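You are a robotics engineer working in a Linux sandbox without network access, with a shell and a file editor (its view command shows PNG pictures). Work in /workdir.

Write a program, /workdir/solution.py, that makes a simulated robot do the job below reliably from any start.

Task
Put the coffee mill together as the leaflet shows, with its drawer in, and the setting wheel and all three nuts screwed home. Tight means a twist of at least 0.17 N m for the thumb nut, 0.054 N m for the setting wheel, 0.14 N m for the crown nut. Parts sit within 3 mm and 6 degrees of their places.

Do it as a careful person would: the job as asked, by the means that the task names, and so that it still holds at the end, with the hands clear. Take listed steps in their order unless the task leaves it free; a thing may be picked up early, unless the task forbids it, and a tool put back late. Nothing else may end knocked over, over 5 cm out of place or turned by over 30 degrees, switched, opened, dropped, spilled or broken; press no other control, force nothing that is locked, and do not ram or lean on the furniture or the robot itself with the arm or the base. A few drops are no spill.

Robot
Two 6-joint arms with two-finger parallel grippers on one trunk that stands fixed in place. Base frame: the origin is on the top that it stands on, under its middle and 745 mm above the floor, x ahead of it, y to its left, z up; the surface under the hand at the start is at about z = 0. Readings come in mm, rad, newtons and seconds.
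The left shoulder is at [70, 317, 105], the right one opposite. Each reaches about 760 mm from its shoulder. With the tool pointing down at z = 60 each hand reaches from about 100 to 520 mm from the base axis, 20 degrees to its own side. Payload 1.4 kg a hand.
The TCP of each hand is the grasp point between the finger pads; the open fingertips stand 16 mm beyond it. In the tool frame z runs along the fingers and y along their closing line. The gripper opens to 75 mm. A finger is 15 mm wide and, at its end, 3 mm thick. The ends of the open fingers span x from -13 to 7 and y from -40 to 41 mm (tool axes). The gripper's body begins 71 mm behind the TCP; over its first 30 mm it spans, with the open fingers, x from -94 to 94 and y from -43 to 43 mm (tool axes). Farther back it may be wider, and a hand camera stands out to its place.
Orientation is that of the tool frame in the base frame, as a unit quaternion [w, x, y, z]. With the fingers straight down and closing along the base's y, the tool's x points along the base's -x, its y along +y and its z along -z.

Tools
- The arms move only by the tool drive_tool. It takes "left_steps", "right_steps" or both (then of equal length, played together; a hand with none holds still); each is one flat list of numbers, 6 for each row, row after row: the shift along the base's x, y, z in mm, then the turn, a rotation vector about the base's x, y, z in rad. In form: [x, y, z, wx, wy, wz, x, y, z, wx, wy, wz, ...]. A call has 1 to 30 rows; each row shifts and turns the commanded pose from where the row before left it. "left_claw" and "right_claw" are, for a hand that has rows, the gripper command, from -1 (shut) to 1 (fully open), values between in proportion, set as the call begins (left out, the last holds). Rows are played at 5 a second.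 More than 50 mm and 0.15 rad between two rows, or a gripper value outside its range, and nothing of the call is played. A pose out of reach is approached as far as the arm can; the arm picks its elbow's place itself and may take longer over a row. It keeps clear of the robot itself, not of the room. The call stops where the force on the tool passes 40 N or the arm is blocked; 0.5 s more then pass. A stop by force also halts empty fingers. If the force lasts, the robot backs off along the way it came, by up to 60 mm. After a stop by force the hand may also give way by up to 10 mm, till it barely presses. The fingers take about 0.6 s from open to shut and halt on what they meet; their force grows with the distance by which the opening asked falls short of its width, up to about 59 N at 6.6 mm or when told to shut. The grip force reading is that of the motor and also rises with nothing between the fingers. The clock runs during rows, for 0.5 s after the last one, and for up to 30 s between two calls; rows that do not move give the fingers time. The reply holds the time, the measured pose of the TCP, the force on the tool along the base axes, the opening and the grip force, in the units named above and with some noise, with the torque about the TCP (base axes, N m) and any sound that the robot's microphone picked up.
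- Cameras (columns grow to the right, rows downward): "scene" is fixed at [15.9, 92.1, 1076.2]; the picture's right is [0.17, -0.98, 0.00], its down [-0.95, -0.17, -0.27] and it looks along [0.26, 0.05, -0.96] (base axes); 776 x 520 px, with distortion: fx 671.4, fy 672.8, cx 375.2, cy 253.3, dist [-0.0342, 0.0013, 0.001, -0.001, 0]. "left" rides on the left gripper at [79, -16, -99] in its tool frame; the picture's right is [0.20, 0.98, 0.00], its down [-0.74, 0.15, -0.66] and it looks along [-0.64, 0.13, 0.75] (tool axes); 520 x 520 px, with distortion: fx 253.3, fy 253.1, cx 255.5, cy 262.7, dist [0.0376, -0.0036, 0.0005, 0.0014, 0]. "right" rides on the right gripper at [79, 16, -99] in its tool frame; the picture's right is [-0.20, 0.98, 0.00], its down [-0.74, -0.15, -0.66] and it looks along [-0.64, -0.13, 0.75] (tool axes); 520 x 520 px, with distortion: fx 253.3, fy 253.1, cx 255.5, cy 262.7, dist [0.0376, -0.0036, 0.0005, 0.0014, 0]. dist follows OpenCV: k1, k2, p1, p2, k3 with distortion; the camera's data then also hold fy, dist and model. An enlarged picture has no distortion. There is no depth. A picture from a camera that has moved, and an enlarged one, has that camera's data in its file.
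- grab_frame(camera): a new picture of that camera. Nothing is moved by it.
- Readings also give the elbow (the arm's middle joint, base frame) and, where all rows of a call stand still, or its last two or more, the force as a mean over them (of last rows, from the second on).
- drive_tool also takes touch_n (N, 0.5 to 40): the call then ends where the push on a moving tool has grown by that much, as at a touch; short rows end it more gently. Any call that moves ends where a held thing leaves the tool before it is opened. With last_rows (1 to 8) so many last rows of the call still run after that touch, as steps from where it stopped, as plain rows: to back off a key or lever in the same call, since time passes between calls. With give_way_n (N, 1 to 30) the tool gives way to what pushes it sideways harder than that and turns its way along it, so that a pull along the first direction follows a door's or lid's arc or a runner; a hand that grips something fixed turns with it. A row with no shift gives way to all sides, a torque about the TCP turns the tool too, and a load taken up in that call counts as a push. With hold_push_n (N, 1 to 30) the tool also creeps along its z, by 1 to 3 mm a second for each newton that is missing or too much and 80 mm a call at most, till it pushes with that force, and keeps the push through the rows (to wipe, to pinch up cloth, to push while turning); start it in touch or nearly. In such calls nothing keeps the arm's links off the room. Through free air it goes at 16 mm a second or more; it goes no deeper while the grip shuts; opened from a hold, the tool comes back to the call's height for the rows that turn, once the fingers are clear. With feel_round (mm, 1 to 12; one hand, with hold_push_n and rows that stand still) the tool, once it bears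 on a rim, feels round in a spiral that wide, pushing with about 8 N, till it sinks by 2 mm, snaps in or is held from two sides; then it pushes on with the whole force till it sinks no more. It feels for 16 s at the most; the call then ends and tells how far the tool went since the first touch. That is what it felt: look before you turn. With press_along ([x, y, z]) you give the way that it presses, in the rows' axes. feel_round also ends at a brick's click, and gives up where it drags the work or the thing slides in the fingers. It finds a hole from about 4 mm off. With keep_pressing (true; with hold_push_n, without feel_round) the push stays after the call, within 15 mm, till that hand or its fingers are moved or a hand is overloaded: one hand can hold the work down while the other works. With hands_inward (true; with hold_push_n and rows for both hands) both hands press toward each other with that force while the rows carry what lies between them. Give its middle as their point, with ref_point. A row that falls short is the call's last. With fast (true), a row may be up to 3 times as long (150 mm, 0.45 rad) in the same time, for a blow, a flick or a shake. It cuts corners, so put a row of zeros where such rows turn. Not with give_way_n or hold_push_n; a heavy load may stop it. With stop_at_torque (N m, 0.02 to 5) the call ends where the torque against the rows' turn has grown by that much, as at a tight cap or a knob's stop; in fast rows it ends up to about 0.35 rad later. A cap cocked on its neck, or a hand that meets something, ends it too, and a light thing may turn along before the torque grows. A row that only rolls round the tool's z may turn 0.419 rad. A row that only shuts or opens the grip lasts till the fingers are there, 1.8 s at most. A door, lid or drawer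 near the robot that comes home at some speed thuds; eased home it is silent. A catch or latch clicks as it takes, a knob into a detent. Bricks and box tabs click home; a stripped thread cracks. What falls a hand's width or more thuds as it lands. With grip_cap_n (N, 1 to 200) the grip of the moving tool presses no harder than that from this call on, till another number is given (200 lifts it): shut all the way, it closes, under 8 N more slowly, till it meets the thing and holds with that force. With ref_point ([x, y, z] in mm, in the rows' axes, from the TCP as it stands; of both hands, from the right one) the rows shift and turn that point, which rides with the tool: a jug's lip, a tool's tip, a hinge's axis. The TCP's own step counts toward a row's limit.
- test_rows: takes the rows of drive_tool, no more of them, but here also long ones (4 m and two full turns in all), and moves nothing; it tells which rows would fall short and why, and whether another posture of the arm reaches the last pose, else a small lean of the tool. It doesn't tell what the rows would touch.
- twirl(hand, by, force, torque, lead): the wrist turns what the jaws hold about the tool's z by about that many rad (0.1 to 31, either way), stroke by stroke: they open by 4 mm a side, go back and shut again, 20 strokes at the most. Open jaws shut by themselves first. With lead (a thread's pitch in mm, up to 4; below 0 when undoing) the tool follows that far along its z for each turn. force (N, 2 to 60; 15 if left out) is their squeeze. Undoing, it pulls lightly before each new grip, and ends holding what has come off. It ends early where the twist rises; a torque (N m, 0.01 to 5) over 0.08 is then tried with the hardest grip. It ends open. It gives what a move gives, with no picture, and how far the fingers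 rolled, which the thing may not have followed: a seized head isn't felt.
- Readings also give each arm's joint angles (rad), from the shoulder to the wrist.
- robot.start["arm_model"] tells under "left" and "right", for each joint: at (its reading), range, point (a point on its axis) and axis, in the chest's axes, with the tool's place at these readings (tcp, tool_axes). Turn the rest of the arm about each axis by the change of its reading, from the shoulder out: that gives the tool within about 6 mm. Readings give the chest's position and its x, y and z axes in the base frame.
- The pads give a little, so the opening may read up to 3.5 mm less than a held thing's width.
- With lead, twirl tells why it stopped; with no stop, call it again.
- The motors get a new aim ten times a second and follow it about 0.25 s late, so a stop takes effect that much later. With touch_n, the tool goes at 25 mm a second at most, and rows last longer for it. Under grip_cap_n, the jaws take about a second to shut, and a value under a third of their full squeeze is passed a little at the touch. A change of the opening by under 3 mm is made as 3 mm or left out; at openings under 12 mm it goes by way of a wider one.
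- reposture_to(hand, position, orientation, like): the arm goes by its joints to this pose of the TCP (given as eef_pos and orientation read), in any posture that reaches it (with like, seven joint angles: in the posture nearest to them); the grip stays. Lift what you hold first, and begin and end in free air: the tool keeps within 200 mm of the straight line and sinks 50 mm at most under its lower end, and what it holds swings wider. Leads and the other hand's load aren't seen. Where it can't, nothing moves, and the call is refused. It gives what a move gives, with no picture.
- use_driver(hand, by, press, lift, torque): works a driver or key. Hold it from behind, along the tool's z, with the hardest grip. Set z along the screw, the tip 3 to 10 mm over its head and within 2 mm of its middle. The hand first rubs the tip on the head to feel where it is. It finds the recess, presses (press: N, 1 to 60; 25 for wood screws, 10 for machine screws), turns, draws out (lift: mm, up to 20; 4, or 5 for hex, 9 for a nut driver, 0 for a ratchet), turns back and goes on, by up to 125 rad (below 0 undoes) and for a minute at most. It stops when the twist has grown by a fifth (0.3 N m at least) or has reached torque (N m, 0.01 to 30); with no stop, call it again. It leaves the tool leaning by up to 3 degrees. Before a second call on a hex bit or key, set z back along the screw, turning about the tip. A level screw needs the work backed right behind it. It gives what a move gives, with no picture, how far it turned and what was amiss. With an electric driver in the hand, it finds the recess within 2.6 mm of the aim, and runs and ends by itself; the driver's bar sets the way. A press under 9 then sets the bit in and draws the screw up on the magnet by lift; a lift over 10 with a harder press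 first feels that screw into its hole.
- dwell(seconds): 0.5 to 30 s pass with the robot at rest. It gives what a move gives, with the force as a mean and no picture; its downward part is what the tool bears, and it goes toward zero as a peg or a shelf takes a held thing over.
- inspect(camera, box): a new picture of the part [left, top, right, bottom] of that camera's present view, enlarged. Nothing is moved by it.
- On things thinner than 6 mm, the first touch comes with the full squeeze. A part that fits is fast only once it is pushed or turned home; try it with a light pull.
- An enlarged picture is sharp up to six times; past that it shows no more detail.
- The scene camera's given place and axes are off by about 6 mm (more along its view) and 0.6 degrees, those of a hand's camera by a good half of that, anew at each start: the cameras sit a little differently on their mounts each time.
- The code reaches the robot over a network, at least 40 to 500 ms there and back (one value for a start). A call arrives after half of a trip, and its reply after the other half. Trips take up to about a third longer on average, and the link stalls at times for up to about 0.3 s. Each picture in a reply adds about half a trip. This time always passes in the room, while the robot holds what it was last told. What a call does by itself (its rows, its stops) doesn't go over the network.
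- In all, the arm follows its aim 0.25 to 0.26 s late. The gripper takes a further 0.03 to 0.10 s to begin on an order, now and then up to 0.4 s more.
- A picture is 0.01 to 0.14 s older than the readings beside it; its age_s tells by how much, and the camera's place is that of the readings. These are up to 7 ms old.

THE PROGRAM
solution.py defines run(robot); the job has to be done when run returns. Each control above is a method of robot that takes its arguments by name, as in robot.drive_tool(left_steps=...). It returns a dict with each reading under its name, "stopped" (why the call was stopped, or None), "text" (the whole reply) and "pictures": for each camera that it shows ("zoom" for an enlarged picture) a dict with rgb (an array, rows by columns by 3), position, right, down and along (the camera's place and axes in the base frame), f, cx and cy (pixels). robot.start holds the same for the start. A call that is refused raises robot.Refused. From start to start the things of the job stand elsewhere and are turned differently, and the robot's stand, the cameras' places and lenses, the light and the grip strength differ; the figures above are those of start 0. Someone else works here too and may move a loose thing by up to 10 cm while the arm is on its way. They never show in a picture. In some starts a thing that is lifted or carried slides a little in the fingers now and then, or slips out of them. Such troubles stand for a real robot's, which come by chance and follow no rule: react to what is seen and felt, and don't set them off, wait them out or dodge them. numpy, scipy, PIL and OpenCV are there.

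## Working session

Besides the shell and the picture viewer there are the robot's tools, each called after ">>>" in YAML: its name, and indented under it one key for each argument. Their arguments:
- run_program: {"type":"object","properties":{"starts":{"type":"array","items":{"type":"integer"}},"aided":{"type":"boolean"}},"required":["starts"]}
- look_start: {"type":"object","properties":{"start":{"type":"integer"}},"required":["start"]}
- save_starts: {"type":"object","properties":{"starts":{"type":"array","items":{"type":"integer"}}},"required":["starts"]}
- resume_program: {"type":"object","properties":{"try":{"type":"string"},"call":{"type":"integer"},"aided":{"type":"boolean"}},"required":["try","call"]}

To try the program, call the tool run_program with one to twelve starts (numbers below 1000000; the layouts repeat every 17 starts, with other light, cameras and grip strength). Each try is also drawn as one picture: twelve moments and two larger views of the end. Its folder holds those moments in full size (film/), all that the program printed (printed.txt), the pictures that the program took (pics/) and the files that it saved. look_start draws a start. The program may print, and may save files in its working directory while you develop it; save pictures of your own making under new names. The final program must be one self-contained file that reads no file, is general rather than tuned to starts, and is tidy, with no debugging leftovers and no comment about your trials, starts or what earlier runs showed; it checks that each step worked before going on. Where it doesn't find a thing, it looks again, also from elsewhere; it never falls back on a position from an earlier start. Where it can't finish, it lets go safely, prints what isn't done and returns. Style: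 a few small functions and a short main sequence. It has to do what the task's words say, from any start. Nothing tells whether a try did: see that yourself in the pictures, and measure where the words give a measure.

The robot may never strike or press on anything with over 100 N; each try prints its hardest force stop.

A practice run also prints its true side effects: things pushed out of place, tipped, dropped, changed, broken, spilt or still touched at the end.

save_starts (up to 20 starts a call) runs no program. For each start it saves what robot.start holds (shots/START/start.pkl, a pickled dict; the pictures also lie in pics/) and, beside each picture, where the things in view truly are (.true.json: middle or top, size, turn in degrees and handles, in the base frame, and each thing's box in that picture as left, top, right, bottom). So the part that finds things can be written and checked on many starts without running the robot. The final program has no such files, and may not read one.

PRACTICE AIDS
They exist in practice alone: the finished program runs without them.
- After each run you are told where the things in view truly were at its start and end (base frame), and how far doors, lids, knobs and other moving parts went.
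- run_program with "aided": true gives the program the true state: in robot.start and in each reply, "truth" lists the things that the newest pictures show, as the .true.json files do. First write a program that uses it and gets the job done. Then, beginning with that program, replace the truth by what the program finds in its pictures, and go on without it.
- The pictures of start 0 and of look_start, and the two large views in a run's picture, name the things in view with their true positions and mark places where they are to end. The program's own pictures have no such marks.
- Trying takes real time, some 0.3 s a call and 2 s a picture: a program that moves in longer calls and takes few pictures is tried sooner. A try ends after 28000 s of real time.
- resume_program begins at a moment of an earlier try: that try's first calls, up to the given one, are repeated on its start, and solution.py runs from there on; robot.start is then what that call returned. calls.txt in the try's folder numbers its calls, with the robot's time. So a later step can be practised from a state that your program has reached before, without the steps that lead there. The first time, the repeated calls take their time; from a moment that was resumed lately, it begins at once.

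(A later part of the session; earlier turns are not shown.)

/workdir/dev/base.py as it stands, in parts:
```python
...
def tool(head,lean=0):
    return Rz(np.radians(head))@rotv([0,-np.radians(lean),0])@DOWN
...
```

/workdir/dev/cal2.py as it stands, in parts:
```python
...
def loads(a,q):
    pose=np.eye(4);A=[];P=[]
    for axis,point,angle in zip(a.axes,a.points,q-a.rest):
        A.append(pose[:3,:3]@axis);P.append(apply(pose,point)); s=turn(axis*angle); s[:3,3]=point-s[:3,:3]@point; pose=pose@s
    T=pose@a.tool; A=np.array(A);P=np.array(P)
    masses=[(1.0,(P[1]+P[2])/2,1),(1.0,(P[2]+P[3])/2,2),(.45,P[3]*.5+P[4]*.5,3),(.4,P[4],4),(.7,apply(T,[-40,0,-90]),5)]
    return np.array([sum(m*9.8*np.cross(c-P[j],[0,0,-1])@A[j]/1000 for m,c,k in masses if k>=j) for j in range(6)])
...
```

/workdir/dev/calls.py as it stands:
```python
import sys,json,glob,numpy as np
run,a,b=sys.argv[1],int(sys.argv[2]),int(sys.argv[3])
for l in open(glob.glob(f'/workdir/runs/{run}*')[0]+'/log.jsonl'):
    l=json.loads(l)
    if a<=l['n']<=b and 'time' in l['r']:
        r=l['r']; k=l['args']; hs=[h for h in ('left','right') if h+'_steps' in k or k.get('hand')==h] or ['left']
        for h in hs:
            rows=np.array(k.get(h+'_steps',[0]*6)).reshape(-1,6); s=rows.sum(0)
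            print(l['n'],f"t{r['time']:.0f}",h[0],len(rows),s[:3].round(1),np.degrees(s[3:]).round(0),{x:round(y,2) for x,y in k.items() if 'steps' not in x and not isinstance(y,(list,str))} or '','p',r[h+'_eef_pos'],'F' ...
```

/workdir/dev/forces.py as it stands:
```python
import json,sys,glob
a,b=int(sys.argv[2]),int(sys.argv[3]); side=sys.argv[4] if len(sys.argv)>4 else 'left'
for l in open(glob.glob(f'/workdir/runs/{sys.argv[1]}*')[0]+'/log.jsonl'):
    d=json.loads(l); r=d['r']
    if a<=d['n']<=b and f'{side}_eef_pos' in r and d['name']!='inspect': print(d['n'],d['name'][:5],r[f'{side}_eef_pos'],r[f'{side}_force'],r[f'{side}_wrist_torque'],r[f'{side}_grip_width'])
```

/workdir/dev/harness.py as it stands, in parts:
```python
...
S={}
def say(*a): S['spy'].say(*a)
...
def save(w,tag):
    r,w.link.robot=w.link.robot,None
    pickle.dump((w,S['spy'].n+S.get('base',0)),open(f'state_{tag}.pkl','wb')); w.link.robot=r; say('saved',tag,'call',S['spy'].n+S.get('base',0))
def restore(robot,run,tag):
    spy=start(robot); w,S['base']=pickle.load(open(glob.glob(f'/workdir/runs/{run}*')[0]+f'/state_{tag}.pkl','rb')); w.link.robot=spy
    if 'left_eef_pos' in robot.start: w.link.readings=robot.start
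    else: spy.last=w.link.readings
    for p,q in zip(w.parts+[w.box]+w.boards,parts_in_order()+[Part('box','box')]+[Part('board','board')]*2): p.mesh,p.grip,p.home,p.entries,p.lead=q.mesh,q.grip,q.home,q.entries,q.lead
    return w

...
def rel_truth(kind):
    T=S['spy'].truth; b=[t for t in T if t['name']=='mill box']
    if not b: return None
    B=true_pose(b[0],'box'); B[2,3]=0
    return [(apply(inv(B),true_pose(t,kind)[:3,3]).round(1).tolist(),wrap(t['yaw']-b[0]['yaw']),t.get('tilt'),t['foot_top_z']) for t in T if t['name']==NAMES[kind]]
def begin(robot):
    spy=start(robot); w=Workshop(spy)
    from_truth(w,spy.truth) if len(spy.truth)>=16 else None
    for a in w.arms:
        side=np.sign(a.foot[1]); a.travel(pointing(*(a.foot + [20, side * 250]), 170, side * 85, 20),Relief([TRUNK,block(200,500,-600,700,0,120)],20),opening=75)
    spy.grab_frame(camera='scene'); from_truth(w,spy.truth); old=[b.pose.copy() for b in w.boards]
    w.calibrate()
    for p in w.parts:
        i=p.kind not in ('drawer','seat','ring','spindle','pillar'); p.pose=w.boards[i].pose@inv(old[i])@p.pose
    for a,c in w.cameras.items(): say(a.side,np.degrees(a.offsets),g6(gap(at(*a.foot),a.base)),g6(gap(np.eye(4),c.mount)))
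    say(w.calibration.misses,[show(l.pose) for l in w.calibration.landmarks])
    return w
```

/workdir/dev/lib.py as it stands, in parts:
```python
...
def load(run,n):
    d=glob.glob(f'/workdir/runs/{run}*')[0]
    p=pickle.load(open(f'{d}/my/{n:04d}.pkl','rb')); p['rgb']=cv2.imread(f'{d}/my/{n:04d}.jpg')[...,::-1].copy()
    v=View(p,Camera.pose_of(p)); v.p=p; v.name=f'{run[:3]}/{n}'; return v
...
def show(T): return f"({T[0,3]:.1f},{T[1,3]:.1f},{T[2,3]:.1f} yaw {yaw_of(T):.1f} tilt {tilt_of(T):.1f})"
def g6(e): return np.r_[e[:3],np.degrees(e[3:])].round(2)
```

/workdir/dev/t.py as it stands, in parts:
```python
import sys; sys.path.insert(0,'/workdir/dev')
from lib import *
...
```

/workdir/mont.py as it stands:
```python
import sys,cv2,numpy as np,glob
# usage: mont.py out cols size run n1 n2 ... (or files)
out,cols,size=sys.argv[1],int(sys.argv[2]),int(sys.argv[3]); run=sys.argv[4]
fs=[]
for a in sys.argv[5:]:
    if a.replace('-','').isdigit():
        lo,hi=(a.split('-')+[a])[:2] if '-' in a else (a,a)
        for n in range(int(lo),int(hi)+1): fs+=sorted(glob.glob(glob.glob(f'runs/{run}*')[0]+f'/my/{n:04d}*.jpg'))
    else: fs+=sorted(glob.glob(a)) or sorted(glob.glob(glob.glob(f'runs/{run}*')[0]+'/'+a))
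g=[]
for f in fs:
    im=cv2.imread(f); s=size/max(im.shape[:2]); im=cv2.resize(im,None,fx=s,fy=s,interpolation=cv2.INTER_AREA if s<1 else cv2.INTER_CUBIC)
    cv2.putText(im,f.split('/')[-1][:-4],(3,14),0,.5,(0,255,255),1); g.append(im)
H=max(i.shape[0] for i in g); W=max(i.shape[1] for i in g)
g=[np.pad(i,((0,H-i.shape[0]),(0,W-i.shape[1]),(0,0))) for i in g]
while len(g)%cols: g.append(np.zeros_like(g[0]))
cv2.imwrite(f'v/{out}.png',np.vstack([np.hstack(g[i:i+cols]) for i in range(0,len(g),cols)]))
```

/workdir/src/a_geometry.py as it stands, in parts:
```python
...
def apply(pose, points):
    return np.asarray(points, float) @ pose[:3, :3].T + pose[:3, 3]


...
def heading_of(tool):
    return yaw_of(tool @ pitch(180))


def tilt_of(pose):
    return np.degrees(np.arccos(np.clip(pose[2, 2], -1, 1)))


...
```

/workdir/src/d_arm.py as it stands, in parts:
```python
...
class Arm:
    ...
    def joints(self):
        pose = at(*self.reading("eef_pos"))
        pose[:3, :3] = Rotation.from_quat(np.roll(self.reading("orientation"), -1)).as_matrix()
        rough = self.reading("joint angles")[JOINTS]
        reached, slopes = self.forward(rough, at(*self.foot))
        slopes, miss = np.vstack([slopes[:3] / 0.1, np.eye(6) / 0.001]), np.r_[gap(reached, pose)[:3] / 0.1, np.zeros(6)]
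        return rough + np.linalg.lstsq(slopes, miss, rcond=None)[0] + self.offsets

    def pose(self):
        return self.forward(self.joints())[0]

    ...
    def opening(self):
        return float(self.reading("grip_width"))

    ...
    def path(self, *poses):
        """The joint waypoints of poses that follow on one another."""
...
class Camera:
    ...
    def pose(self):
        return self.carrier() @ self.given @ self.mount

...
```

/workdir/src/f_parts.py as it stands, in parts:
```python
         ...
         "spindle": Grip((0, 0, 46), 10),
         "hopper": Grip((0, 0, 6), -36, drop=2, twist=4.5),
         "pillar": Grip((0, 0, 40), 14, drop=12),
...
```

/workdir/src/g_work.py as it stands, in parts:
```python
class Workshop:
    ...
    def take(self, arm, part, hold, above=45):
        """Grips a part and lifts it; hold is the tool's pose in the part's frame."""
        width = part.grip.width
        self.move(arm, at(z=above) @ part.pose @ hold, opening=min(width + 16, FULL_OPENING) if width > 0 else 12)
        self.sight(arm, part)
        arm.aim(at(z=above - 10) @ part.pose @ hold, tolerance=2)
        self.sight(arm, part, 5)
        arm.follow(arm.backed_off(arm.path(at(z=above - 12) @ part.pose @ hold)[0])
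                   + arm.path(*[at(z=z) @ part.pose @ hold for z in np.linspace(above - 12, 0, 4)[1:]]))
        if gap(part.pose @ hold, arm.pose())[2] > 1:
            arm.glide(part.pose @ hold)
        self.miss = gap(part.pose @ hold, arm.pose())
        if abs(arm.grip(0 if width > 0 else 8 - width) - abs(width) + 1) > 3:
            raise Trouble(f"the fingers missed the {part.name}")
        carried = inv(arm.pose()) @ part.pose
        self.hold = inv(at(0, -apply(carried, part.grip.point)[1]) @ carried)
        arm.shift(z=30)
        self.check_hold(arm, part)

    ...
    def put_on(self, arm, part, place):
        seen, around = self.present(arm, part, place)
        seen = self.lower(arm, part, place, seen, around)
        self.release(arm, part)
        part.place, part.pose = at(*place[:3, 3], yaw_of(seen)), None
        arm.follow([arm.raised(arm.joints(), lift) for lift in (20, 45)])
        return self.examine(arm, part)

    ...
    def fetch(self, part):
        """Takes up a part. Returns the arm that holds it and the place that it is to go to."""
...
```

>>> resume_program:
  try: "024_start9"
  call: 157
  aided: true

```text
start 9: the program crashed; ended at 541 s after 171 calls; force stops 0; side effects: cm ring is still touched; cm hopper is still touched; picture: runs/026_start9/film.png
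truly, at the start (base frame, mm): mill box middle [298.0, 214.0, 69.0], turned -80.0 degrees; grounds drawer middle [275.0, 508.0, 29.0], turned -87.0 degrees; burr seat middle [288.0, 375.0, 21.0], turned 3.0 degrees; burr ring middle [417.0, 449.0, 18.0], turned -87.0 degrees; burr spindle middle [426.0, 374.0, 64.0], turned -87.0 degrees; bean hopper middle [424.0, -169.0, 24.0], turned -89.0 degrees; brass pillar middle [417.0, 551.0, 33.0], turned -87.0 degrees; brass pillar middle [419.0, 506.0, 33.0], turned -87.0 degrees; bearing bridge middle [392.0, -79.0, 19.0], turned 1.0 degrees; thrust washer middle [257.0, -81.0, 18.0], turned -89.0 degrees; mill crank middle [330.0, -17.0, 34.0], turned 1.0 degrees; thumb nut middle [243.0, -142.0, 14.0], turned -89.0 degrees; thumb nut middle [244.0, -197.0, 14.0], turned -89.0 degrees; setting wheel middle [308.0, -136.0, 13.0], turned -89.0 degrees; crown nut middle [309.0, -196.0, 17.0], turned -89.0 degrees; crank board middle [343.0, -105.0, 8.0], turned -89.0 degrees
truly, at the end (base frame, mm): mill box middle [198.0, 134.0, 69.0], turned -100.0 degrees; grounds drawer middle [184.0, 136.0, 31.0], turned -100.0 degrees; burr seat middle [206.0, 133.0, 67.0], turned -100.0 degrees; burr ring middle [206.0, 133.0, 77.0], turned 170.0 degrees; burr spindle middle [206.0, 133.0, 111.0], turned -161.0 degrees; bean hopper middle [207.0, 133.0, 101.0], turned -99.0 degrees; brass pillar middle [417.0, 551.0, 33.0], turned -87.0 degrees; brass pillar middle [419.0, 506.0, 33.0], turned -87.0 degrees; bearing bridge middle [392.0, -79.0, 19.0], turned 1.0 degrees; thrust washer middle [257.0, -81.0, 18.0], turned -89.0 degrees; mill crank middle [330.0, -17.0, 34.0], turned 1.0 degrees; thumb nut middle [243.0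, -142.0, 14.0], turned -89.0 degrees; thumb nut middle [244.0, -197.0, 14.0], turned -89.0 degrees; setting wheel middle [308.0, -136.0, 13.0], turned -89.0 degrees; crown nut middle [309.0, -196.0, 17.0], turned -89.0 degrees; burr board middle [342.0, 450.0, 11.0], turned -87.0 degrees
Traceback (most recent call last):
  File "solution.py", line 9, in run
    r=w.put_on(arm,p,place); say('put',r if r is None else g6(r),rel_truth(p.kind),show(w.box.pose))
  File "/workdir/src/g_work.py", line 285, in put_on
    seen = self.lower(arm, part, place, seen, around)
  File "/workdir/src/g_work.py", line 261, in lower
    raise Trouble(f"the {part.name} doesn't go down")
lib.Trouble: the hopper doesn't go down
```

```bash
cd /workdir; cut -c1-200 runs/026_start9/out.txt; tail -3 runs/026_start9/fits.txt | cut -c1-250
```

```text
[0 t=322] == burr ring
[8 t=336] left miss [ 0.02 -0.37  0.29 -0.09 -0.23  0.15] 51.0 90 12
[12 t=343]     seen (-4.28,2.42,89.5) yaw -90.0 tilt 0.7 [-0.26 -0.   62.06]
[22 t=358]     seen (-0.33,-0.60,74.2) yaw -90.1 tilt 0.2 [-0.3   0.18 62.  ]
[25 t=360]     seen (-0.63,-0.15,67.0) yaw -90.3 tilt 0.2 [-0.5   0.03 62.  ]
[29 t=365] put [ -0.58  -0.08   0.11   0.08  -0.01 -90.14] [([-0.4, -0.4, 67.0], -90.0, 0, [67.0, 87.0])] (206.9,134.1,-1.6 yaw -100.4 tilt 0.7)
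[29 t=365] saved burr_ring call 186
[29 t=365] == spindle
[38 t=380] left miss [ 0.31  0.63  2.37 -0.04 -0.74 -0.09] 9.0 104 17
[43 t=388]     seen (-1.05,-0.92,99.3) yaw -59.8 tilt 2.0 [-0.5   0.03 62.  ]
[46 t=392]     seen (-0.75,0.47,80.6) yaw -59.6 tilt 0.1 [-0.4   0.07 62.  ]
[49 t=394]     seen (-0.92,0.82,76.0) yaw -59.4 tilt 1.1 [-0.43  0.08 62.  ]
[58 t=404]     seen (-0.96,0.71,75.9) yaw -59.3 tilt 1.4 [-0.43  0.09 62.  ]
[66 t=412]     seen (-0.68,-1.07,73.7) yaw -59.3 tilt 1.4 [-0.38  0.08 62.  ]
[69 t=414]     seen (-0.61,-1.50,69.1) yaw -59.6 tilt 0.4 [-0.38  0.07 62.  ]
[73 t=418] put [  0.78   0.2    0.57   0.98  -0.18 -61.08] [([-0.4, -0.4, 69.5], -61.0, 0, [59.0, 162.0])] (208.2,133.8,-0.3 yaw -100.4 tilt 0.4)
[73 t=418] saved spindle call 230
[73 t=418] == hopper
[85 t=448] right miss [-0.52 -0.73  0.86 -0.29  0.01 -0.05] 34.7 105 14
[90 t=458]     seen (0.70,1.41,120.4) yaw -0.3 tilt 3.5 [-0.58 -0.08 67.  ]
[94 t=463]     seen (-0.77,0.81,97.5) yaw 0.4 tilt 0.1 [-0.58 -0.08 67.  ]
[104 t=477]     seen (-1.07,-1.02,93.5) yaw 0.4 tilt 0.5 [ 0.22 -0.2  67.  ]
[109 t=483]     seen (0.99,0.35,89.4) yaw 0.4 tilt 0.1 [ 0.35 -0.15 67.  ]
[117 t=494]     seen (0.44,-0.32,90.6) yaw 0.3 tilt 0.3 [ 0.29 -0.14 67.  ]
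[120 t=496]     seen (-0.85,0.06,85.7) yaw 0.3 tilt 0.6 [ 0.36 -0.14 67.  ]
[123 t=499]     seen (-0.80,0.14,85.5) yaw 0.2 tilt 0.7 [ 0.33 -0.13 67.  ]
[126 t=502]     seen (-0.15,0.11,85.5) yaw 0.2 tilt 0.8 [ 0.33 -0.13 67.  ]
[129 t=504]     seen (0.74,-0.02,87.1) yaw 0.3 tilt 0.5 [ 0.36 -0.09 67.  ]
[132 t=507]     seen (0.00,-0.11,85.5) yaw -3.5 tilt 0.7 [ 0.4 -0.1 67. ]
[135 t=509]     seen (0.11,-0.06,90.0) yaw -3.3 tilt 0.6 [ 0.39 -0.11 67.  ]
[138 t=512]     seen (0.32,-0.00,88.5) yaw -3.5 tilt 0.3 [ 0.39 -0.09 67.  ]
[141 t=514]     seen (1.10,-0.05,89.5) yaw -3.5 tilt 0.4 [ 0.36 -0.11 67.  ]
[144 t=517]     seen (1.03,0.04,89.2) yaw -3.6 tilt 0.4 [ 0.39 -0.12 67.  ]
[147 t=519]     seen (0.96,0.17,89.1) yaw -3.6 tilt 0.5 [ 0.37 -0.11 67.  ]
[150 t=522]     seen (-0.25,0.45,87.5) yaw -3.5 tilt 0.0 [ 0.42 -0.13 67.  ]
[153 t=524]     seen (-0.61,0.52,85.4) yaw 0.5 tilt 0.1 [ 0.45 -0.11 67.  ]
[156 t=527]     seen (-0.52,0.60,85.4) yaw 0.4 tilt 0.2 [ 0.47 -0.07 67.  ]
[159 t=530]     seen (-0.51,0.61,85.4) yaw 0.7 tilt 0.3 [ 0.42 -0.12 67.  ]
[162 t=532]     seen (-0.11,0.54,85.4) yaw 0.9 tilt 0.4 [ 0.42 -0.05 67.  ]
[165 t=534]     seen (-0.12,0.55,85.3) yaw 0.9 tilt 0.5 [ 0.39 -0.17 67.  ]
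[168 t=537]     seen (-0.15,0.51,85.3) yaw 0.7 tilt 0.4 [ 0.45 -0.12 67.  ]
[171 t=540]     seen (-0.14,0.52,85.3) yaw 0.7 tilt 0.5 [ 0.42 -0.17 67.  ]
[165]   fit fit_mill [164, 165]  hopper 0.86/748 [ 0.  -0.  -0.  -0.  -0.1  0.1] - 0.79/1231 [ 0.7 -0.2  0.1  0.4 -0.  -0.1] ring 0.93/69 [ 0.6 -0.2  0.  -0.   0.   0.5] [-0.  0.  0.] [-0.   0.  -0.1]
[168]   fit fit_mill [167, 168]  hopper 0.86/750 [-0.   0.  -0.   0.  -0.1 -0.2] - 0.79/1230 [-0.   0.1  0.   0.4 -0.   0. ] ring 0.89/70 [ 0.  -0.  -0.1  0.   0.  -0.3] [-0. -0.  0.] [ 0.  0. -0.]
[171]   fit fit_mill [170, 171]  hopper 0.86/748 [ 0.  -0.  -0.   0.  -0.1  0. ] - 0.79/1240 [ 0.4 -0.3 -0.   0.4 -0.   0. ] ring 0.96/72 [ 0.4 -0.2 -0.1 -0.   0.   0. ] [-0.  0.  0.] [-0.  0.  0.]
```

```bash
cd /workdir; grep -n -A14 "== hopper" runs/021_start9/out.txt | cut -c1-160 | tail -12; tail -5 runs/021_start9/out.txt | cut -c1-160; python3 dev/forces.py 026 117 171 right | cut -c1-150; python3 mont.py a 2 640 026 my/0170.jpg my/0171.jpg my/0170_fit.jpg my/0171_fit.jpg
```

```text
4-[33 t=375]     seen (-2.54,-0.89,95.8) yaw 105.0 tilt 0.1
5-[36 t=378]     seen (1.30,-1.67,91.5) yaw 104.7 tilt 0.4
6-[39 t=381]     seen (1.81,1.03,92.6) yaw 105.0 tilt 0.2
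7-[42 t=384]     seen (-0.46,-0.42,91.6) yaw 105.0 tilt 0.2
8-[45 t=387]     seen (-0.99,0.58,91.6) yaw 104.8 tilt 0.1
9-[48 t=390]     seen (0.07,0.04,90.8) yaw 104.8 tilt 0.1
10-[51 t=393]     seen (-1.18,-0.46,86.6) yaw 104.8 tilt 0.2
11-[54 t=395]     seen (-1.18,-0.43,86.6) yaw 104.8 tilt 0.3
12-[56 t=416]    >> drive_tool None the left tool went since the first touch: [-0.4, 0.4, -0.2]
13-[58 t=416]     seen (-1.10,-0.10,86.5) yaw 103.7 tilt 3.9
14-[61 t=418]     seen (-1.11,-0.05,86.4) yaw 103.7 tilt 3.9
15-[64 t=420]     seen (-1.10,-0.03,86.4) yaw 103.9 tilt 4.0
[144 t=508]    >> drive_tool None stops so far: 1, the hardest at 40 N
[145 t=526]    >> drive_tool None the left tool went since the first touch: [-0.1, 0.4, 0.1]|stops so far: 1, the hardest at 40 N
[147 t=526]     seen (-2.26,-3.10,95.4) yaw 105.0 tilt 10.5
[148 t=528]    >> drive_tool None stops so far: 1, the hardest at 40 N
[150 t=528]     seen (-2.26,-2.97,95.2) yaw 104.6 tilt 10.6
118 drive [202.7, 134.1, 109.9] [1.5, 4.4, 2.5] [-0.01, 0.02, -0.02] 34.9
121 drive [202.9, 134.0, 109.5] [1.1, 3.7, 2.6] [0.0, -0.01, 0.0] 35.0
124 drive [202.8, 133.1, 109.2] [-2.0, -4.3, -0.9] [0.05, -0.03, -0.03] 35.0
127 drive [202.3, 132.5, 110.5] [-1.6, -5.0, -2.6] [0.04, 0.01, -0.02] 35.0
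130 drive [202.3, 133.5, 109.2] [-1.8, -2.7, -2.1] [0.01, -0.01, 0.01] 35.0
133 drive [202.6, 133.2, 113.5] [-1.8, -3.8, -3.0] [0.02, 0.02, 0.02] 35.0
136 drive [202.4, 133.2, 112.0] [-1.6, -3.4, -2.7] [0.02, -0.01, 0.01] 35.0
139 drive [202.4, 132.3, 113.3] [-0.5, -4.1, -2.2] [0.0, 0.01, -0.01] 35.0
142 drive [202.4, 132.5, 112.9] [-1.1, -3.0, -2.1] [-0.01, -0.06, 0.0] 35.0
145 drive [202.5, 132.5, 112.9] [-1.5, -2.3, -1.1] [0.03, 0.0, 0.01] 35.0
148 drive [203.2, 133.7, 111.6] [0.0, 2.9, 0.9] [-0.03, -0.01, 0.03] 35.0
151 drive [203.2, 134.1, 109.7] [2.3, 5.8, 2.9] [0.0, 0.02, -0.04] 35.0
154 drive [202.7, 134.1, 109.5] [-1.1, -2.1, -0.7] [0.01, -0.03, 0.0] 35.0
157 drive [202.8, 134.0, 109.7] [1.3, 4.8, 2.6] [-0.05, 0.0, 0.03] 35.0
160 drive [201.9, 133.8, 109.6] [1.5, 2.7, -0.1] [-0.03, -0.04, 0.02] 35.0
163 drive [202.6, 133.6, 109.7] [-0.1, 2.5, 1.1] [-0.02, 0.0, 0.0] 35.0
166 drive [202.6, 133.6, 109.7] [2.6, 3.3, 3.0] [-0.01, -0.03, -0.03] 35.0
169 drive [203.0, 133.4, 109.7] [0.7, 1.3, 1.0] [0.03, -0.02, -0.05] 35.0
```

View /workdir/v/a.png

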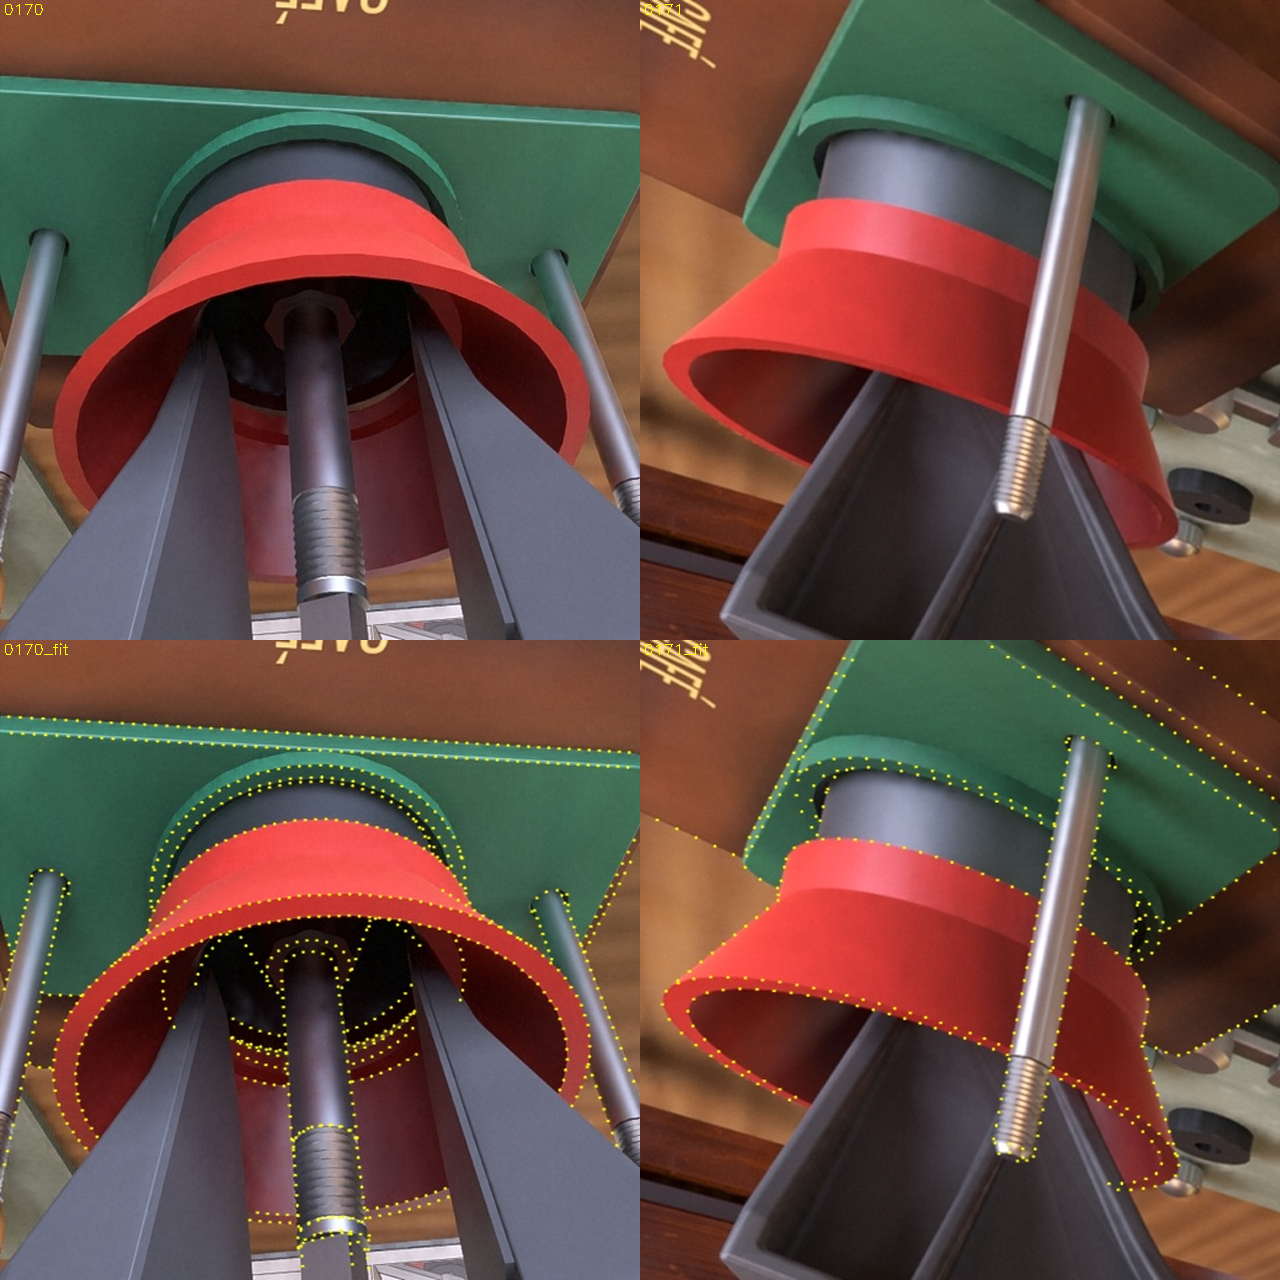

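```bash
cd /workdir; sed -i 's/"hopper": Grip((0, 0, 6), -36, drop=2, twist=4.5)/"hopper": Grip((0, 0, 8.5), -36, drop=3, twist=4.5)/' src/f_parts.py
cat > solution.py <<'E'
import sys; sys.path.insert(0,'/workdir/dev')
from harness import *
def run(robot):
    w=restore(robot,'026_start9','spindle'); L,R=w.arms
    S['quiet']=('fit_mill','sight','check_hold','calibrate')
    for p in w.parts[4:8]:
        say('==',p.name)
        arm,place=w.fetch(p); say(arm.side,'miss',g6(w.miss),arm.opening(),round(heading_of(w.hold)),round(180-tilt_of(w.hold)))
        save(w,p.name.replace(' ','_')+'_held')
        r=w.put_on(arm,p,place); say('put',r if r is None else g6(r),rel_truth(p.kind),show(w.box.pose))
        save(w,p.name.replace(' ','_'))
    p=w.parts[8]; arm,place=w.fetch(p); save(w,'nutheld')
E
```

```text
(no output)
```

>>> resume_program:
  try: "026_start9"
  call: 230
  aided: true

```text
start 9: the program crashed; ended at 602 s after 114 calls; force stops 1, the hardest at 45 N; side effects: cm pillar1 is still touched; picture: runs/027_start9/film.png
truly, at the start (base frame, mm): mill box middle [298.0, 214.0, 69.0], turned -80.0 degrees; grounds drawer middle [275.0, 508.0, 29.0], turned -87.0 degrees; burr seat middle [288.0, 375.0, 21.0], turned 3.0 degrees; burr ring middle [417.0, 449.0, 18.0], turned -87.0 degrees; burr spindle middle [426.0, 374.0, 64.0], turned -87.0 degrees; bean hopper middle [424.0, -169.0, 24.0], turned -89.0 degrees; brass pillar middle [417.0, 551.0, 33.0], turned -87.0 degrees; brass pillar middle [419.0, 506.0, 33.0], turned -87.0 degrees; bearing bridge middle [392.0, -79.0, 19.0], turned 1.0 degrees; thrust washer middle [257.0, -81.0, 18.0], turned -89.0 degrees; mill crank middle [330.0, -17.0, 34.0], turned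 1.0 degrees; thumb nut middle [243.0, -142.0, 14.0], turned -89.0 degrees; thumb nut middle [244.0, -197.0, 14.0], turned -89.0 degrees; setting wheel middle [308.0, -136.0, 13.0], turned -89.0 degrees; crown nut middle [309.0, -196.0, 17.0], turned -89.0 degrees; crank board middle [343.0, -105.0, 8.0], turned -89.0 degrees
truly, at the end (base frame, mm): mill box middle [198.0, 134.0, 69.0], turned -100.0 degrees; grounds drawer middle [184.0, 136.0, 31.0], turned -100.0 degrees; burr seat middle [206.0, 132.0, 67.0], turned -99.0 degrees; burr ring middle [206.0, 132.0, 77.0], turned 174.0 degrees; burr spindle middle [206.0, 132.0, 111.0], turned -162.0 degrees; bean hopper middle [206.0, 131.0, 97.0], turned -99.0 degrees; brass pillar middle [215.0, 182.0, 92.0], turned -161.0 degrees; brass pillar middle [318.0, 156.0, 199.0], turned -141.0 degrees; bearing bridge middle [392.0, -80.0, 19.0], turned 1.0 degrees; thrust washer middle [257.0, -82.0, 18.0], turned -89.0 degrees; mill crank middle [330.0, -18.0, 34.0], turned 1.0 degrees; thumb nut middle [243.0, -142.0, 14.0], turned -89.0 degrees; thumb nut middle [244.0, -197.0, 14.0], turned -89.0 degrees; crown nut middle [309.0, -196.0, 17.0], turned -89.0 degrees; crank board middle [343.0, -105.0, 8.0], turned -89.0 degrees; leaflet middle [604.0, 189.0, 133.0], turned -90.0 degrees
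Traceback (most recent call last):
  File "solution.py", line 10, in run
    r=w.put_on(arm,p,place); say('put',r if r is None else g6(r),rel_truth(p.kind),show(w.box.pose))
  File "/workdir/src/g_work.py", line 284, in put_on
    seen, around = self.present(arm, part, place)
                   ~~~~~~~~~~~~^^^^^^^^^^^^^^^^^^
  File "/workdir/src/g_work.py", line 236, in present
    self.move(arm, arm.forward(arm.raised(arm.solve(goal, margin=-0.2), above))[0], part)
    ~~~~~~~~~^^^^^^^^^^^^^^^^^^^^^^^^^^^^^^^^^^^^^^^^^^^^^^^^^^^^^^^^^^^^^^^^^^^^^^^^^^^^
  File "/workdir/src/g_work.py", line 36, in move
    arm.travel(pose, self.relief(21, part), load, **options)
    ~~~~~~~~~~^^^^^^^^^^^^^^^^^^^^^^^^^^^^^^^^^^^^^^^^^^^^^^
  File "/workdir/src/d_arm.py", line 183, in travel
    raise Trouble(f"the {self.side} hand was stopped: {stopped}")
lib.Trouble: the left hand was stopped: stopped in row 22 (left hand): the force on the tool passed its limit at 45 N (the readings are from after the stop) (hand on the other arm); the commanded pose is now the measured one
```

```bash
cd /workdir; cut -c1-200 runs/027_start9/out.txt
```

```text
[0 t=419] == hopper
[11 t=447] right miss [-2.49 -2.06 -2.57 -0.04  0.45 -0.11] 33.0 105 14
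[11 t=447] saved hopper_held call 241
[16 t=457]     seen (1.47,3.50,117.3) yaw 0.2 tilt 2.3 [-0.58 -0.08 67.  ]
[20 t=461]     seen (-0.38,0.56,99.4) yaw -0.3 tilt 0.2 [-0.58 -0.08 67.  ]
[30 t=475]     seen (-1.62,-1.15,91.9) yaw 0.1 tilt 0.3 [-0.37 -0.05 67.  ]
[40 t=489]     seen (-0.50,0.63,93.4) yaw -0.2 tilt 0.1 [-0.32  0.01 67.  ]
[49 t=501]     seen (0.15,-0.57,89.1) yaw -0.7 tilt 0.3 [-0.   -0.09 67.  ]
[52 t=504]     seen (-0.29,-0.27,85.4) yaw -0.4 tilt 0.7 [-0.04 -0.11 67.  ]
[56 t=508] put [ 0.08  0.07 -0.26  0.18 -0.07 -0.34] [([-0.4, -0.4, 81.0], 0.0, 0, [81.0, 113.0])] (210.0,135.0,-0.5 yaw -100.3 tilt 0.2)
[56 t=508] saved hopper call 286
[56 t=508] == first pillar
[69 t=537] left miss [-0.98  0.27  0.74  0.14 -0.14 -0.1 ] 12.5 119 15
[69 t=537] saved first_pillar_held call 299
[74 t=548]     seen (-53.53,0.31,156.8) yaw -59.5 tilt 0.2
[79 t=555]     seen (-50.89,-0.24,142.5) yaw -59.6 tilt 0.9
[83 t=560]     seen (-50.37,0.71,142.0) yaw -59.1 tilt 0.1
[86 t=563]     seen (-50.37,-0.26,140.3) yaw -58.5 tilt 0.0
[89 t=565]     seen (-50.15,0.42,133.0) yaw -57.8 tilt 0.0
[92 t=568]     seen (-50.24,0.54,114.5) yaw -56.9 tilt 0.5
[95 t=570]     seen (-50.41,0.02,95.9) yaw -56.4 tilt 0.3
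[98 t=573]     seen (-50.39,0.16,77.2) yaw -56.2 tilt 0.2
[102 t=577] put [ -0.55   1.52  -0.32   0.55  -0.22 -56.5 ] [([-50.2, -0.1, 66.6], -61.0, 0, [67.0, 118.0]), ([-404.7, 144.5, 7.6], 13.0, 0, [8.0, 59.0])] (207.1,133.8,0.9 yaw -99.4 tilt 0.2)
[102 t=577] saved first_pillar call 332
[102 t=577] == second pillar
[113 t=596] left miss [-0.49  0.91 -1.06 -0.2  -0.03 -0.31] 12.3 119 15
[113 t=596] saved second_pillar_held call 343
[114 t=602]    >> drive_tool stopped in row 22 (left hand): the force on the tool passed its limit at 45 N (the readings are from after the stop) (hand on the other arm); the commanded pose is now the
```

```bash
cd /workdir; python3 dev/calls.py 027 100 114 | cut -c1-200; ls runs/027_start9/film; python3 mont.py a 2 700 027 $(ls runs/027_start9/film | tail -2 | sed 's/^/film\//')
```

```text
100 t577 l 2 [ 0.6  0.2 45.1] [-0. -0.  0.]  p [211.4, 188.7, 169.5] F [-1.2, 0.2, -2.4] T [-0.02, -0.11, 0.04] w 24.3 0.1 
103 t584 l 20 [210.8 315.4 -65.8] [ 1. -0. 73.] {'left_claw': -0.2} p [422.4, 499.3, 103.3] F [2.5, 1.3, 1.3] T [0.02, 0.05, 0.02] w 30.4 0.2 
105 t586 l 3 [ 1.1  5.  -9.9] [ 0. -0.  1.]  p [421.2, 503.5, 90.7] F [-3.1, -1.2, -2.4] T [0.02, -0.03, -0.04] w 30.4 0.0 
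106 t587 l 3 [1.6 0.5 1.9] [0. 0. 0.]  p [424.9, 505.6, 97.8] F [2.9, 0.8, 0.2] T [0.02, 0.02, 0.01] w 30.4 0.0 
107 t589 l 3 [-0.7 -0.7 -2.2] [-0.  0.  0.]  p [423.8, 504.9, 94.6] F [-1.0, 0.2, -0.2] T [0.05, 0.05, 0.05] w 30.4 0.2 
109 t592 l 6 [ -0.4  -0.8 -35.5] [-0.  0.  1.]  p [425.5, 506.7, 66.6] F [0.8, 0.5, 1.4] T [0.0, 0.02, 0.04] w 30.4 0.0 
110 t593 l 1 [-2.1 -2.6 -7.5] [-0.  1. -1.]  p [422.8, 505.0, 58.1] F [-1.4, 0.6, 0.8] T [0.05, 0.04, 0.05] w 30.4 0.1 
111 t594 l 1 [0. 0. 0.] [0. 0. 0.] {'left_claw': -1.0} p [423.0, 504.7, 58.1] F [-0.8, -0.6, 1.9] T [0.04, -0.04, 0.02] w 12.3 59.2 
112 t596 l 2 [ 0.4 -0.2 30. ] [-0.  0.  0.]  p [419.5, 502.2, 78.1] F [-0.1, -1.5, -1.7] T [0.01, -0.04, 0.07] w 12.3 59.0 
114 t602 l 25 [-225.3 -411.2  124.5] [ -2.  -1. -89.]  p [313.3, 158.7, 220.9] F [-0.2, -0.6, 0.5] T [0.06, -0.11, 0.0] w 12.3 59.0 stopped in row 22 (left hand): the force
00_321s.png
01_343s.png
02_362s.png
03_385s.png
04_406s.png
05_429s.png
06_476s.png
07_501s.png
08_528s.png
09_556s.png
10_586s.png
11_602s.png
```

View /workdir/v/a.png

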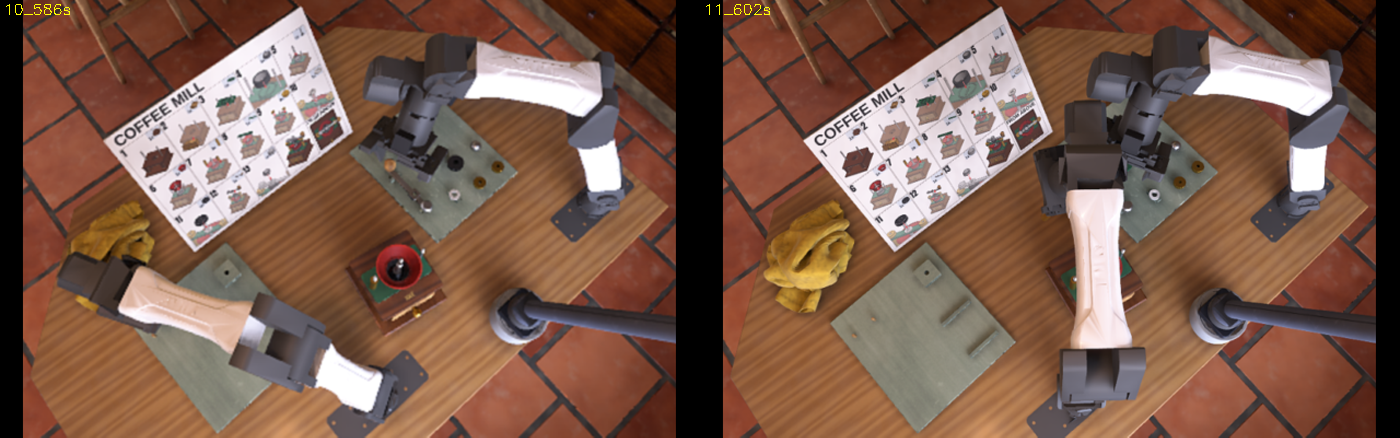

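```bash
cd /workdir; cat > /tmp/k.py <<'E'
import sys; sys.path.insert(0,'/workdir/dev')
from lib import *
w,n=pickle.load(open('runs/027_start9/state_first_pillar.pkl','rb'))
a=w.arms[0]
print(a.points,a.axes,a.rest,a.limits,a.tool,sep='\n')
print('in tool frame',apply(inv(a.tool),a.points),a.axes@a.tool[:3,:3])
for a in w.arms: print(show(a.pose()),heading_of(a.pose()),np.degrees(a.joints()),np.degrees(a.offsets))
E
python3 /tmp/k.py; python3 mont.py a 2 520 027 film/09_556s.png film/07_501s.png; ls shots/9/ shots/9/pics
```

```text
[[  0.    0.   64.1]
 [ 10.3  17.1 105. ]
 [ 14.1  23.3 368.9]
 [144.3 239.3 368.9]
 [165.1 273.7 295.2]
 [144.4 240.4 259.6]]
[[ 0.    0.   -1.  ]
 [-0.86  0.52  0.  ]
 [-0.86  0.52  0.  ]
 [-0.86  0.52  0.  ]
 [ 0.52  0.86  0.01]
 [ 0.01 -0.01  1.  ]]
[-1.03  0.03  1.78  1.32  1.58 -1.02]
[[-2.58  3.02]
 [-1.54  2.06]
 [ 0.03  3.05]
 [-1.54  1.54]
 [ 0.03  3.11]
 [-2.06  2.06]]
[[ -1.    -0.    -0.01  99.6 ]
 [ -0.     1.     0.01 242.1 ]
 [  0.01   0.01  -1.   128.9 ]
 [  0.     0.     0.     1.  ]]
in tool frame [[ 100.17 -242.6    61.99]
 [  90.05 -224.96   21.27]
 [  87.82 -215.06 -242.53]
 [ -43.24    0.41 -240.28]
 [ -64.62   33.69 -166.23]
 [ -44.     -0.03 -130.98]] [[-0.01 -0.01  1.  ]
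 [ 0.85  0.52  0.01]
 [ 0.85  0.52  0.01]
 [ 0.85  0.52  0.01]
 [-0.52  0.85  0.  ]
 [-0.   -0.   -1.  ]]
(215.6,186.0,170.6 yaw -38.7 tilt 165.3) -40.61510970169464 [ 34.17 -18.78 109.42  75.79  87.91  -6.09] [ 0.19  1.07 -0.45 -0.87  0.94 -4.6 ]
(331.7,19.8,187.3 yaw 112.5 tilt 150.3) 109.91565875124077 [ 42.94  29.7   54.77  84.31  61.78 -63.86] [-0.03  1.03  0.56 -0.41  1.91 -1.47]
shots/9/:
pics
start.pkl

shots/9/pics:
000_left.json
000_left.png
000_left.true.json
000_right.json
000_right.png
000_right.true.json
000_scene.json
000_scene.png
000_scene.true.json
```

```bash
cd /workdir; python3 - <<'E'
import json,numpy as np
np.set_printoptions(precision=2,suppress=True,linewidth=200)
for l in open('runs/027_start9/log.jsonl'):
    d=json.loads(l)
    if 17<=d['n']<=50 and d['name']=='drive_tool':
        r=d['r']; rows=np.array(d['args']['right_steps']).reshape(-1,6)
        print(d['n'],rows[0,:3].round(1),rows.sum(0)[:3].round(1),r['right_eef_pos'],np.degrees(np.array(r['right_joint angles'])[[0,1,3,4,5,6]]),r['right_force'])
E
cat dev/fric.py
```

```text
17 [-2.8  2.7 -7.5] [-2.8  2.7 -7.5] [203.1, 131.2, 144.7] [ 70.42  41.83  41.83  87.32 100.5   66.52] [-2.1, -4.8, -1.4]
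18 [ -0.4   1.1 -12.3] [ -0.9   2.3 -24.5] [201.4, 133.5, 122.3] [70.47 42.51 45.78 84.28 99.92 66.92] [0.2, 0.9, 1.3]
21 [ -4.7   1.1 -14. ] [-0.8  0.6 -8.8] [199.5, 134.7, 109.4] [ 70.99  42.97  47.78  82.79 100.61  67.49] [-0.4, 0.0, 0.7]
22 [-3.2  0.  -2.4] [ 0.8 -0.4  2.8] [199.9, 134.4, 109.6] [70.82 42.11 49.27 81.59 99.98 67.38] [0.4, 2.9, 0.7]
23 [-3.6  0.3 -3.3] [ 0.4 -0.2  1.9] [200.4, 136.1, 109.7] [ 70.82  42.28  48.99  81.42 100.1   66.98] [1.1, 2.5, 1.3]
24 [-3.9 -0.3 -3.7] [ 0.1 -0.8  1.5] [197.7, 135.3, 110.8] [70.99 42.23 48.82 81.88 99.81 67.32] [-0.1, 3.2, 1.1]
25 [-2.8 -0.  -4.1] [ 1.2 -0.5  1.1] [200.1, 135.7, 109.8] [ 70.82  42.23  48.99  81.47 100.1   67.21] [0.6, 4.3, 1.5]
26 [-3.8 -0.2 -3.7] [ 0.2 -0.6  1.4] [200.3, 133.6, 110.9] [70.59 41.88 49.27 81.7  99.81 67.09] [-2.2, -1.2, -2.4]
27 [-3.8  0.7 -4.2] [0.1 0.2 1. ] [200.7, 132.8, 111.6] [ 70.59  41.48  49.79  81.47 100.1   67.32] [-1.3, -0.7, -1.3]
28 [-4.   1.  -4.4] [-0.   0.5  0.7] [200.9, 134.8, 115.8] [ 70.7   41.6   48.87  81.7  100.1   66.92] [0.3, 3.6, 0.1]
31 [-3.1 -0.8 -6.6] [ 0.9 -1.3 -1.5] [202.6, 134.3, 112.5] [70.42 42.   48.82 81.82 99.92 66.69] [0.6, 1.9, -1.6]
32 [-4.5 -0.  -3.9] [-0.6 -0.5  1.3] [202.0, 133.8, 111.6] [ 70.47  41.83  49.27  81.47 100.1   66.98] [1.2, 1.7, 0.5]
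33 [-4.1  0.4 -3.8] [-0.1 -0.2  1.4] [201.3, 133.4, 112.8] [ 70.59  41.83  49.22  81.7  100.1   66.58] [-0.6, -1.1, -2.2]
34 [-3.8  0.6 -4.5] [0.2 0.  0.6] [200.9, 133.8, 114.2] [ 70.7   41.83  48.82  81.99 100.1   66.81] [0.3, 2.6, -1.0]
35 [-3.6  0.4 -5.1] [ 0.4 -0.1  0.1] [201.3, 132.6, 113.2] [70.59 40.91 50.48 80.79 99.98 66.69] [1.9, 4.5, 0.2]
36 [-3.7  0.9 -4.7] [0.2 0.3 0.4] [200.4, 134.0, 118.1] [70.59 41.02 49.39 81.47 99.81 66.92] [-0.6, -0.2, -1.4]
37 [-3.4  0.3 -6.7] [ 0.6 -0.2 -1.5] [202.2, 133.5, 116.0] [70.42 41.2  49.5  81.42 99.92 66.81] [-2.6, -5.0, -2.6]
38 [-4.1  0.6 -5.8] [-0.2  0.  -0.7] [202.5, 133.5, 117.0] [ 70.47  41.71  48.41  82.22 100.1   66.98] [0.2, 1.1, 0.3]
41 [-4.6  0.6 -8. ] [-0.7  0.  -2.8] [201.9, 132.6, 110.9] [ 70.47  41.6   49.9   81.3  100.1   66.58] [-1.3, -3.6, -2.8]
42 [-4.   1.2 -2.9] [-0.   0.7  2.3] [201.7, 133.3, 112.1] [ 70.59  41.2   50.31  81.02 100.21  67.21] [0.8, 4.2, 0.4]
43 [-3.9  0.7 -4.1] [0.1 0.1 1. ] [202.0, 134.4, 117.8] [70.47 41.42 48.7  81.88 99.98 67.21] [-0.3, -0.2, -0.9]
44 [-4.   0.2 -6.7] [-0.1 -0.3 -1.5] [201.6, 134.8, 113.8] [ 70.59  42.    48.59  81.88 100.1   67.21] [0.5, 4.3, 0.5]
45 [-3.9 -0.  -5.1] [ 0.1 -0.5  0.1] [202.4, 135.1, 113.3] [ 70.47  42.11  48.59  81.82 100.1   66.92] [2.0, 7.0, 0.8]
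46 [-4.2 -0.1 -4.9] [-0.2 -0.6  0.3] [201.5, 134.2, 110.8] [70.47 41.71 49.68 81.19 99.92 67.09] [0.0, 1.2, -0.3]
47 [-3.8  0.3 -3.9] [ 0.1 -0.3  1.3] [201.7, 133.3, 113.8] [ 70.59  41.6   49.22  81.82 100.21  67.21] [1.3, 7.1, 0.4]
50 [ 0.2  0.3 -7.1] [ 0.2  0.3 -7.1] [202.2, 133.5, 109.6] [ 70.59  40.91  51.39  79.98 100.21  67.21] [1.1, 5.3, 1.0]
from base import *
np.set_printoptions(precision=2,suppress=True,linewidth=200)
st=9
s=pickle.load(open(f'../shots/{st}/start.pkl','rb'))
h='left';K=Kin(s['arm_model'][h],np.array([0,0,105.]))
p=np.array(s[h+'_eef_pos']);R=quat(s[h+'_orientation']);q=np.array(s[h+'_joint angles'])[[0,1,3,4,5,6]]
for l in open(f'../runs/006_start{st}/log.jsonl'):
    d=json.loads(l)
    if d['name']!='drive_tool' or h+'_steps' not in d['args']: continue
    for row in np.reshape(d['args'][h+'_steps'],(-1,6)): p=p+row[:3]; R=rotv(row[3:])@R
    qr=np.array(d['r'][h+'_joint angles'])[[0,1,3,4,5,6]]; qc=K.ik(p,R,qr)
    if d['n']<30 or 50<d['n']<130: print(d['n'],'move',((qc-q)*1000).round().astype(int),'cmd-read',((qc-qr)*1000).round().astype(int),p-d['r'][h+'_eef_pos'],d['r'][h+'_force'])
    q=qc
```

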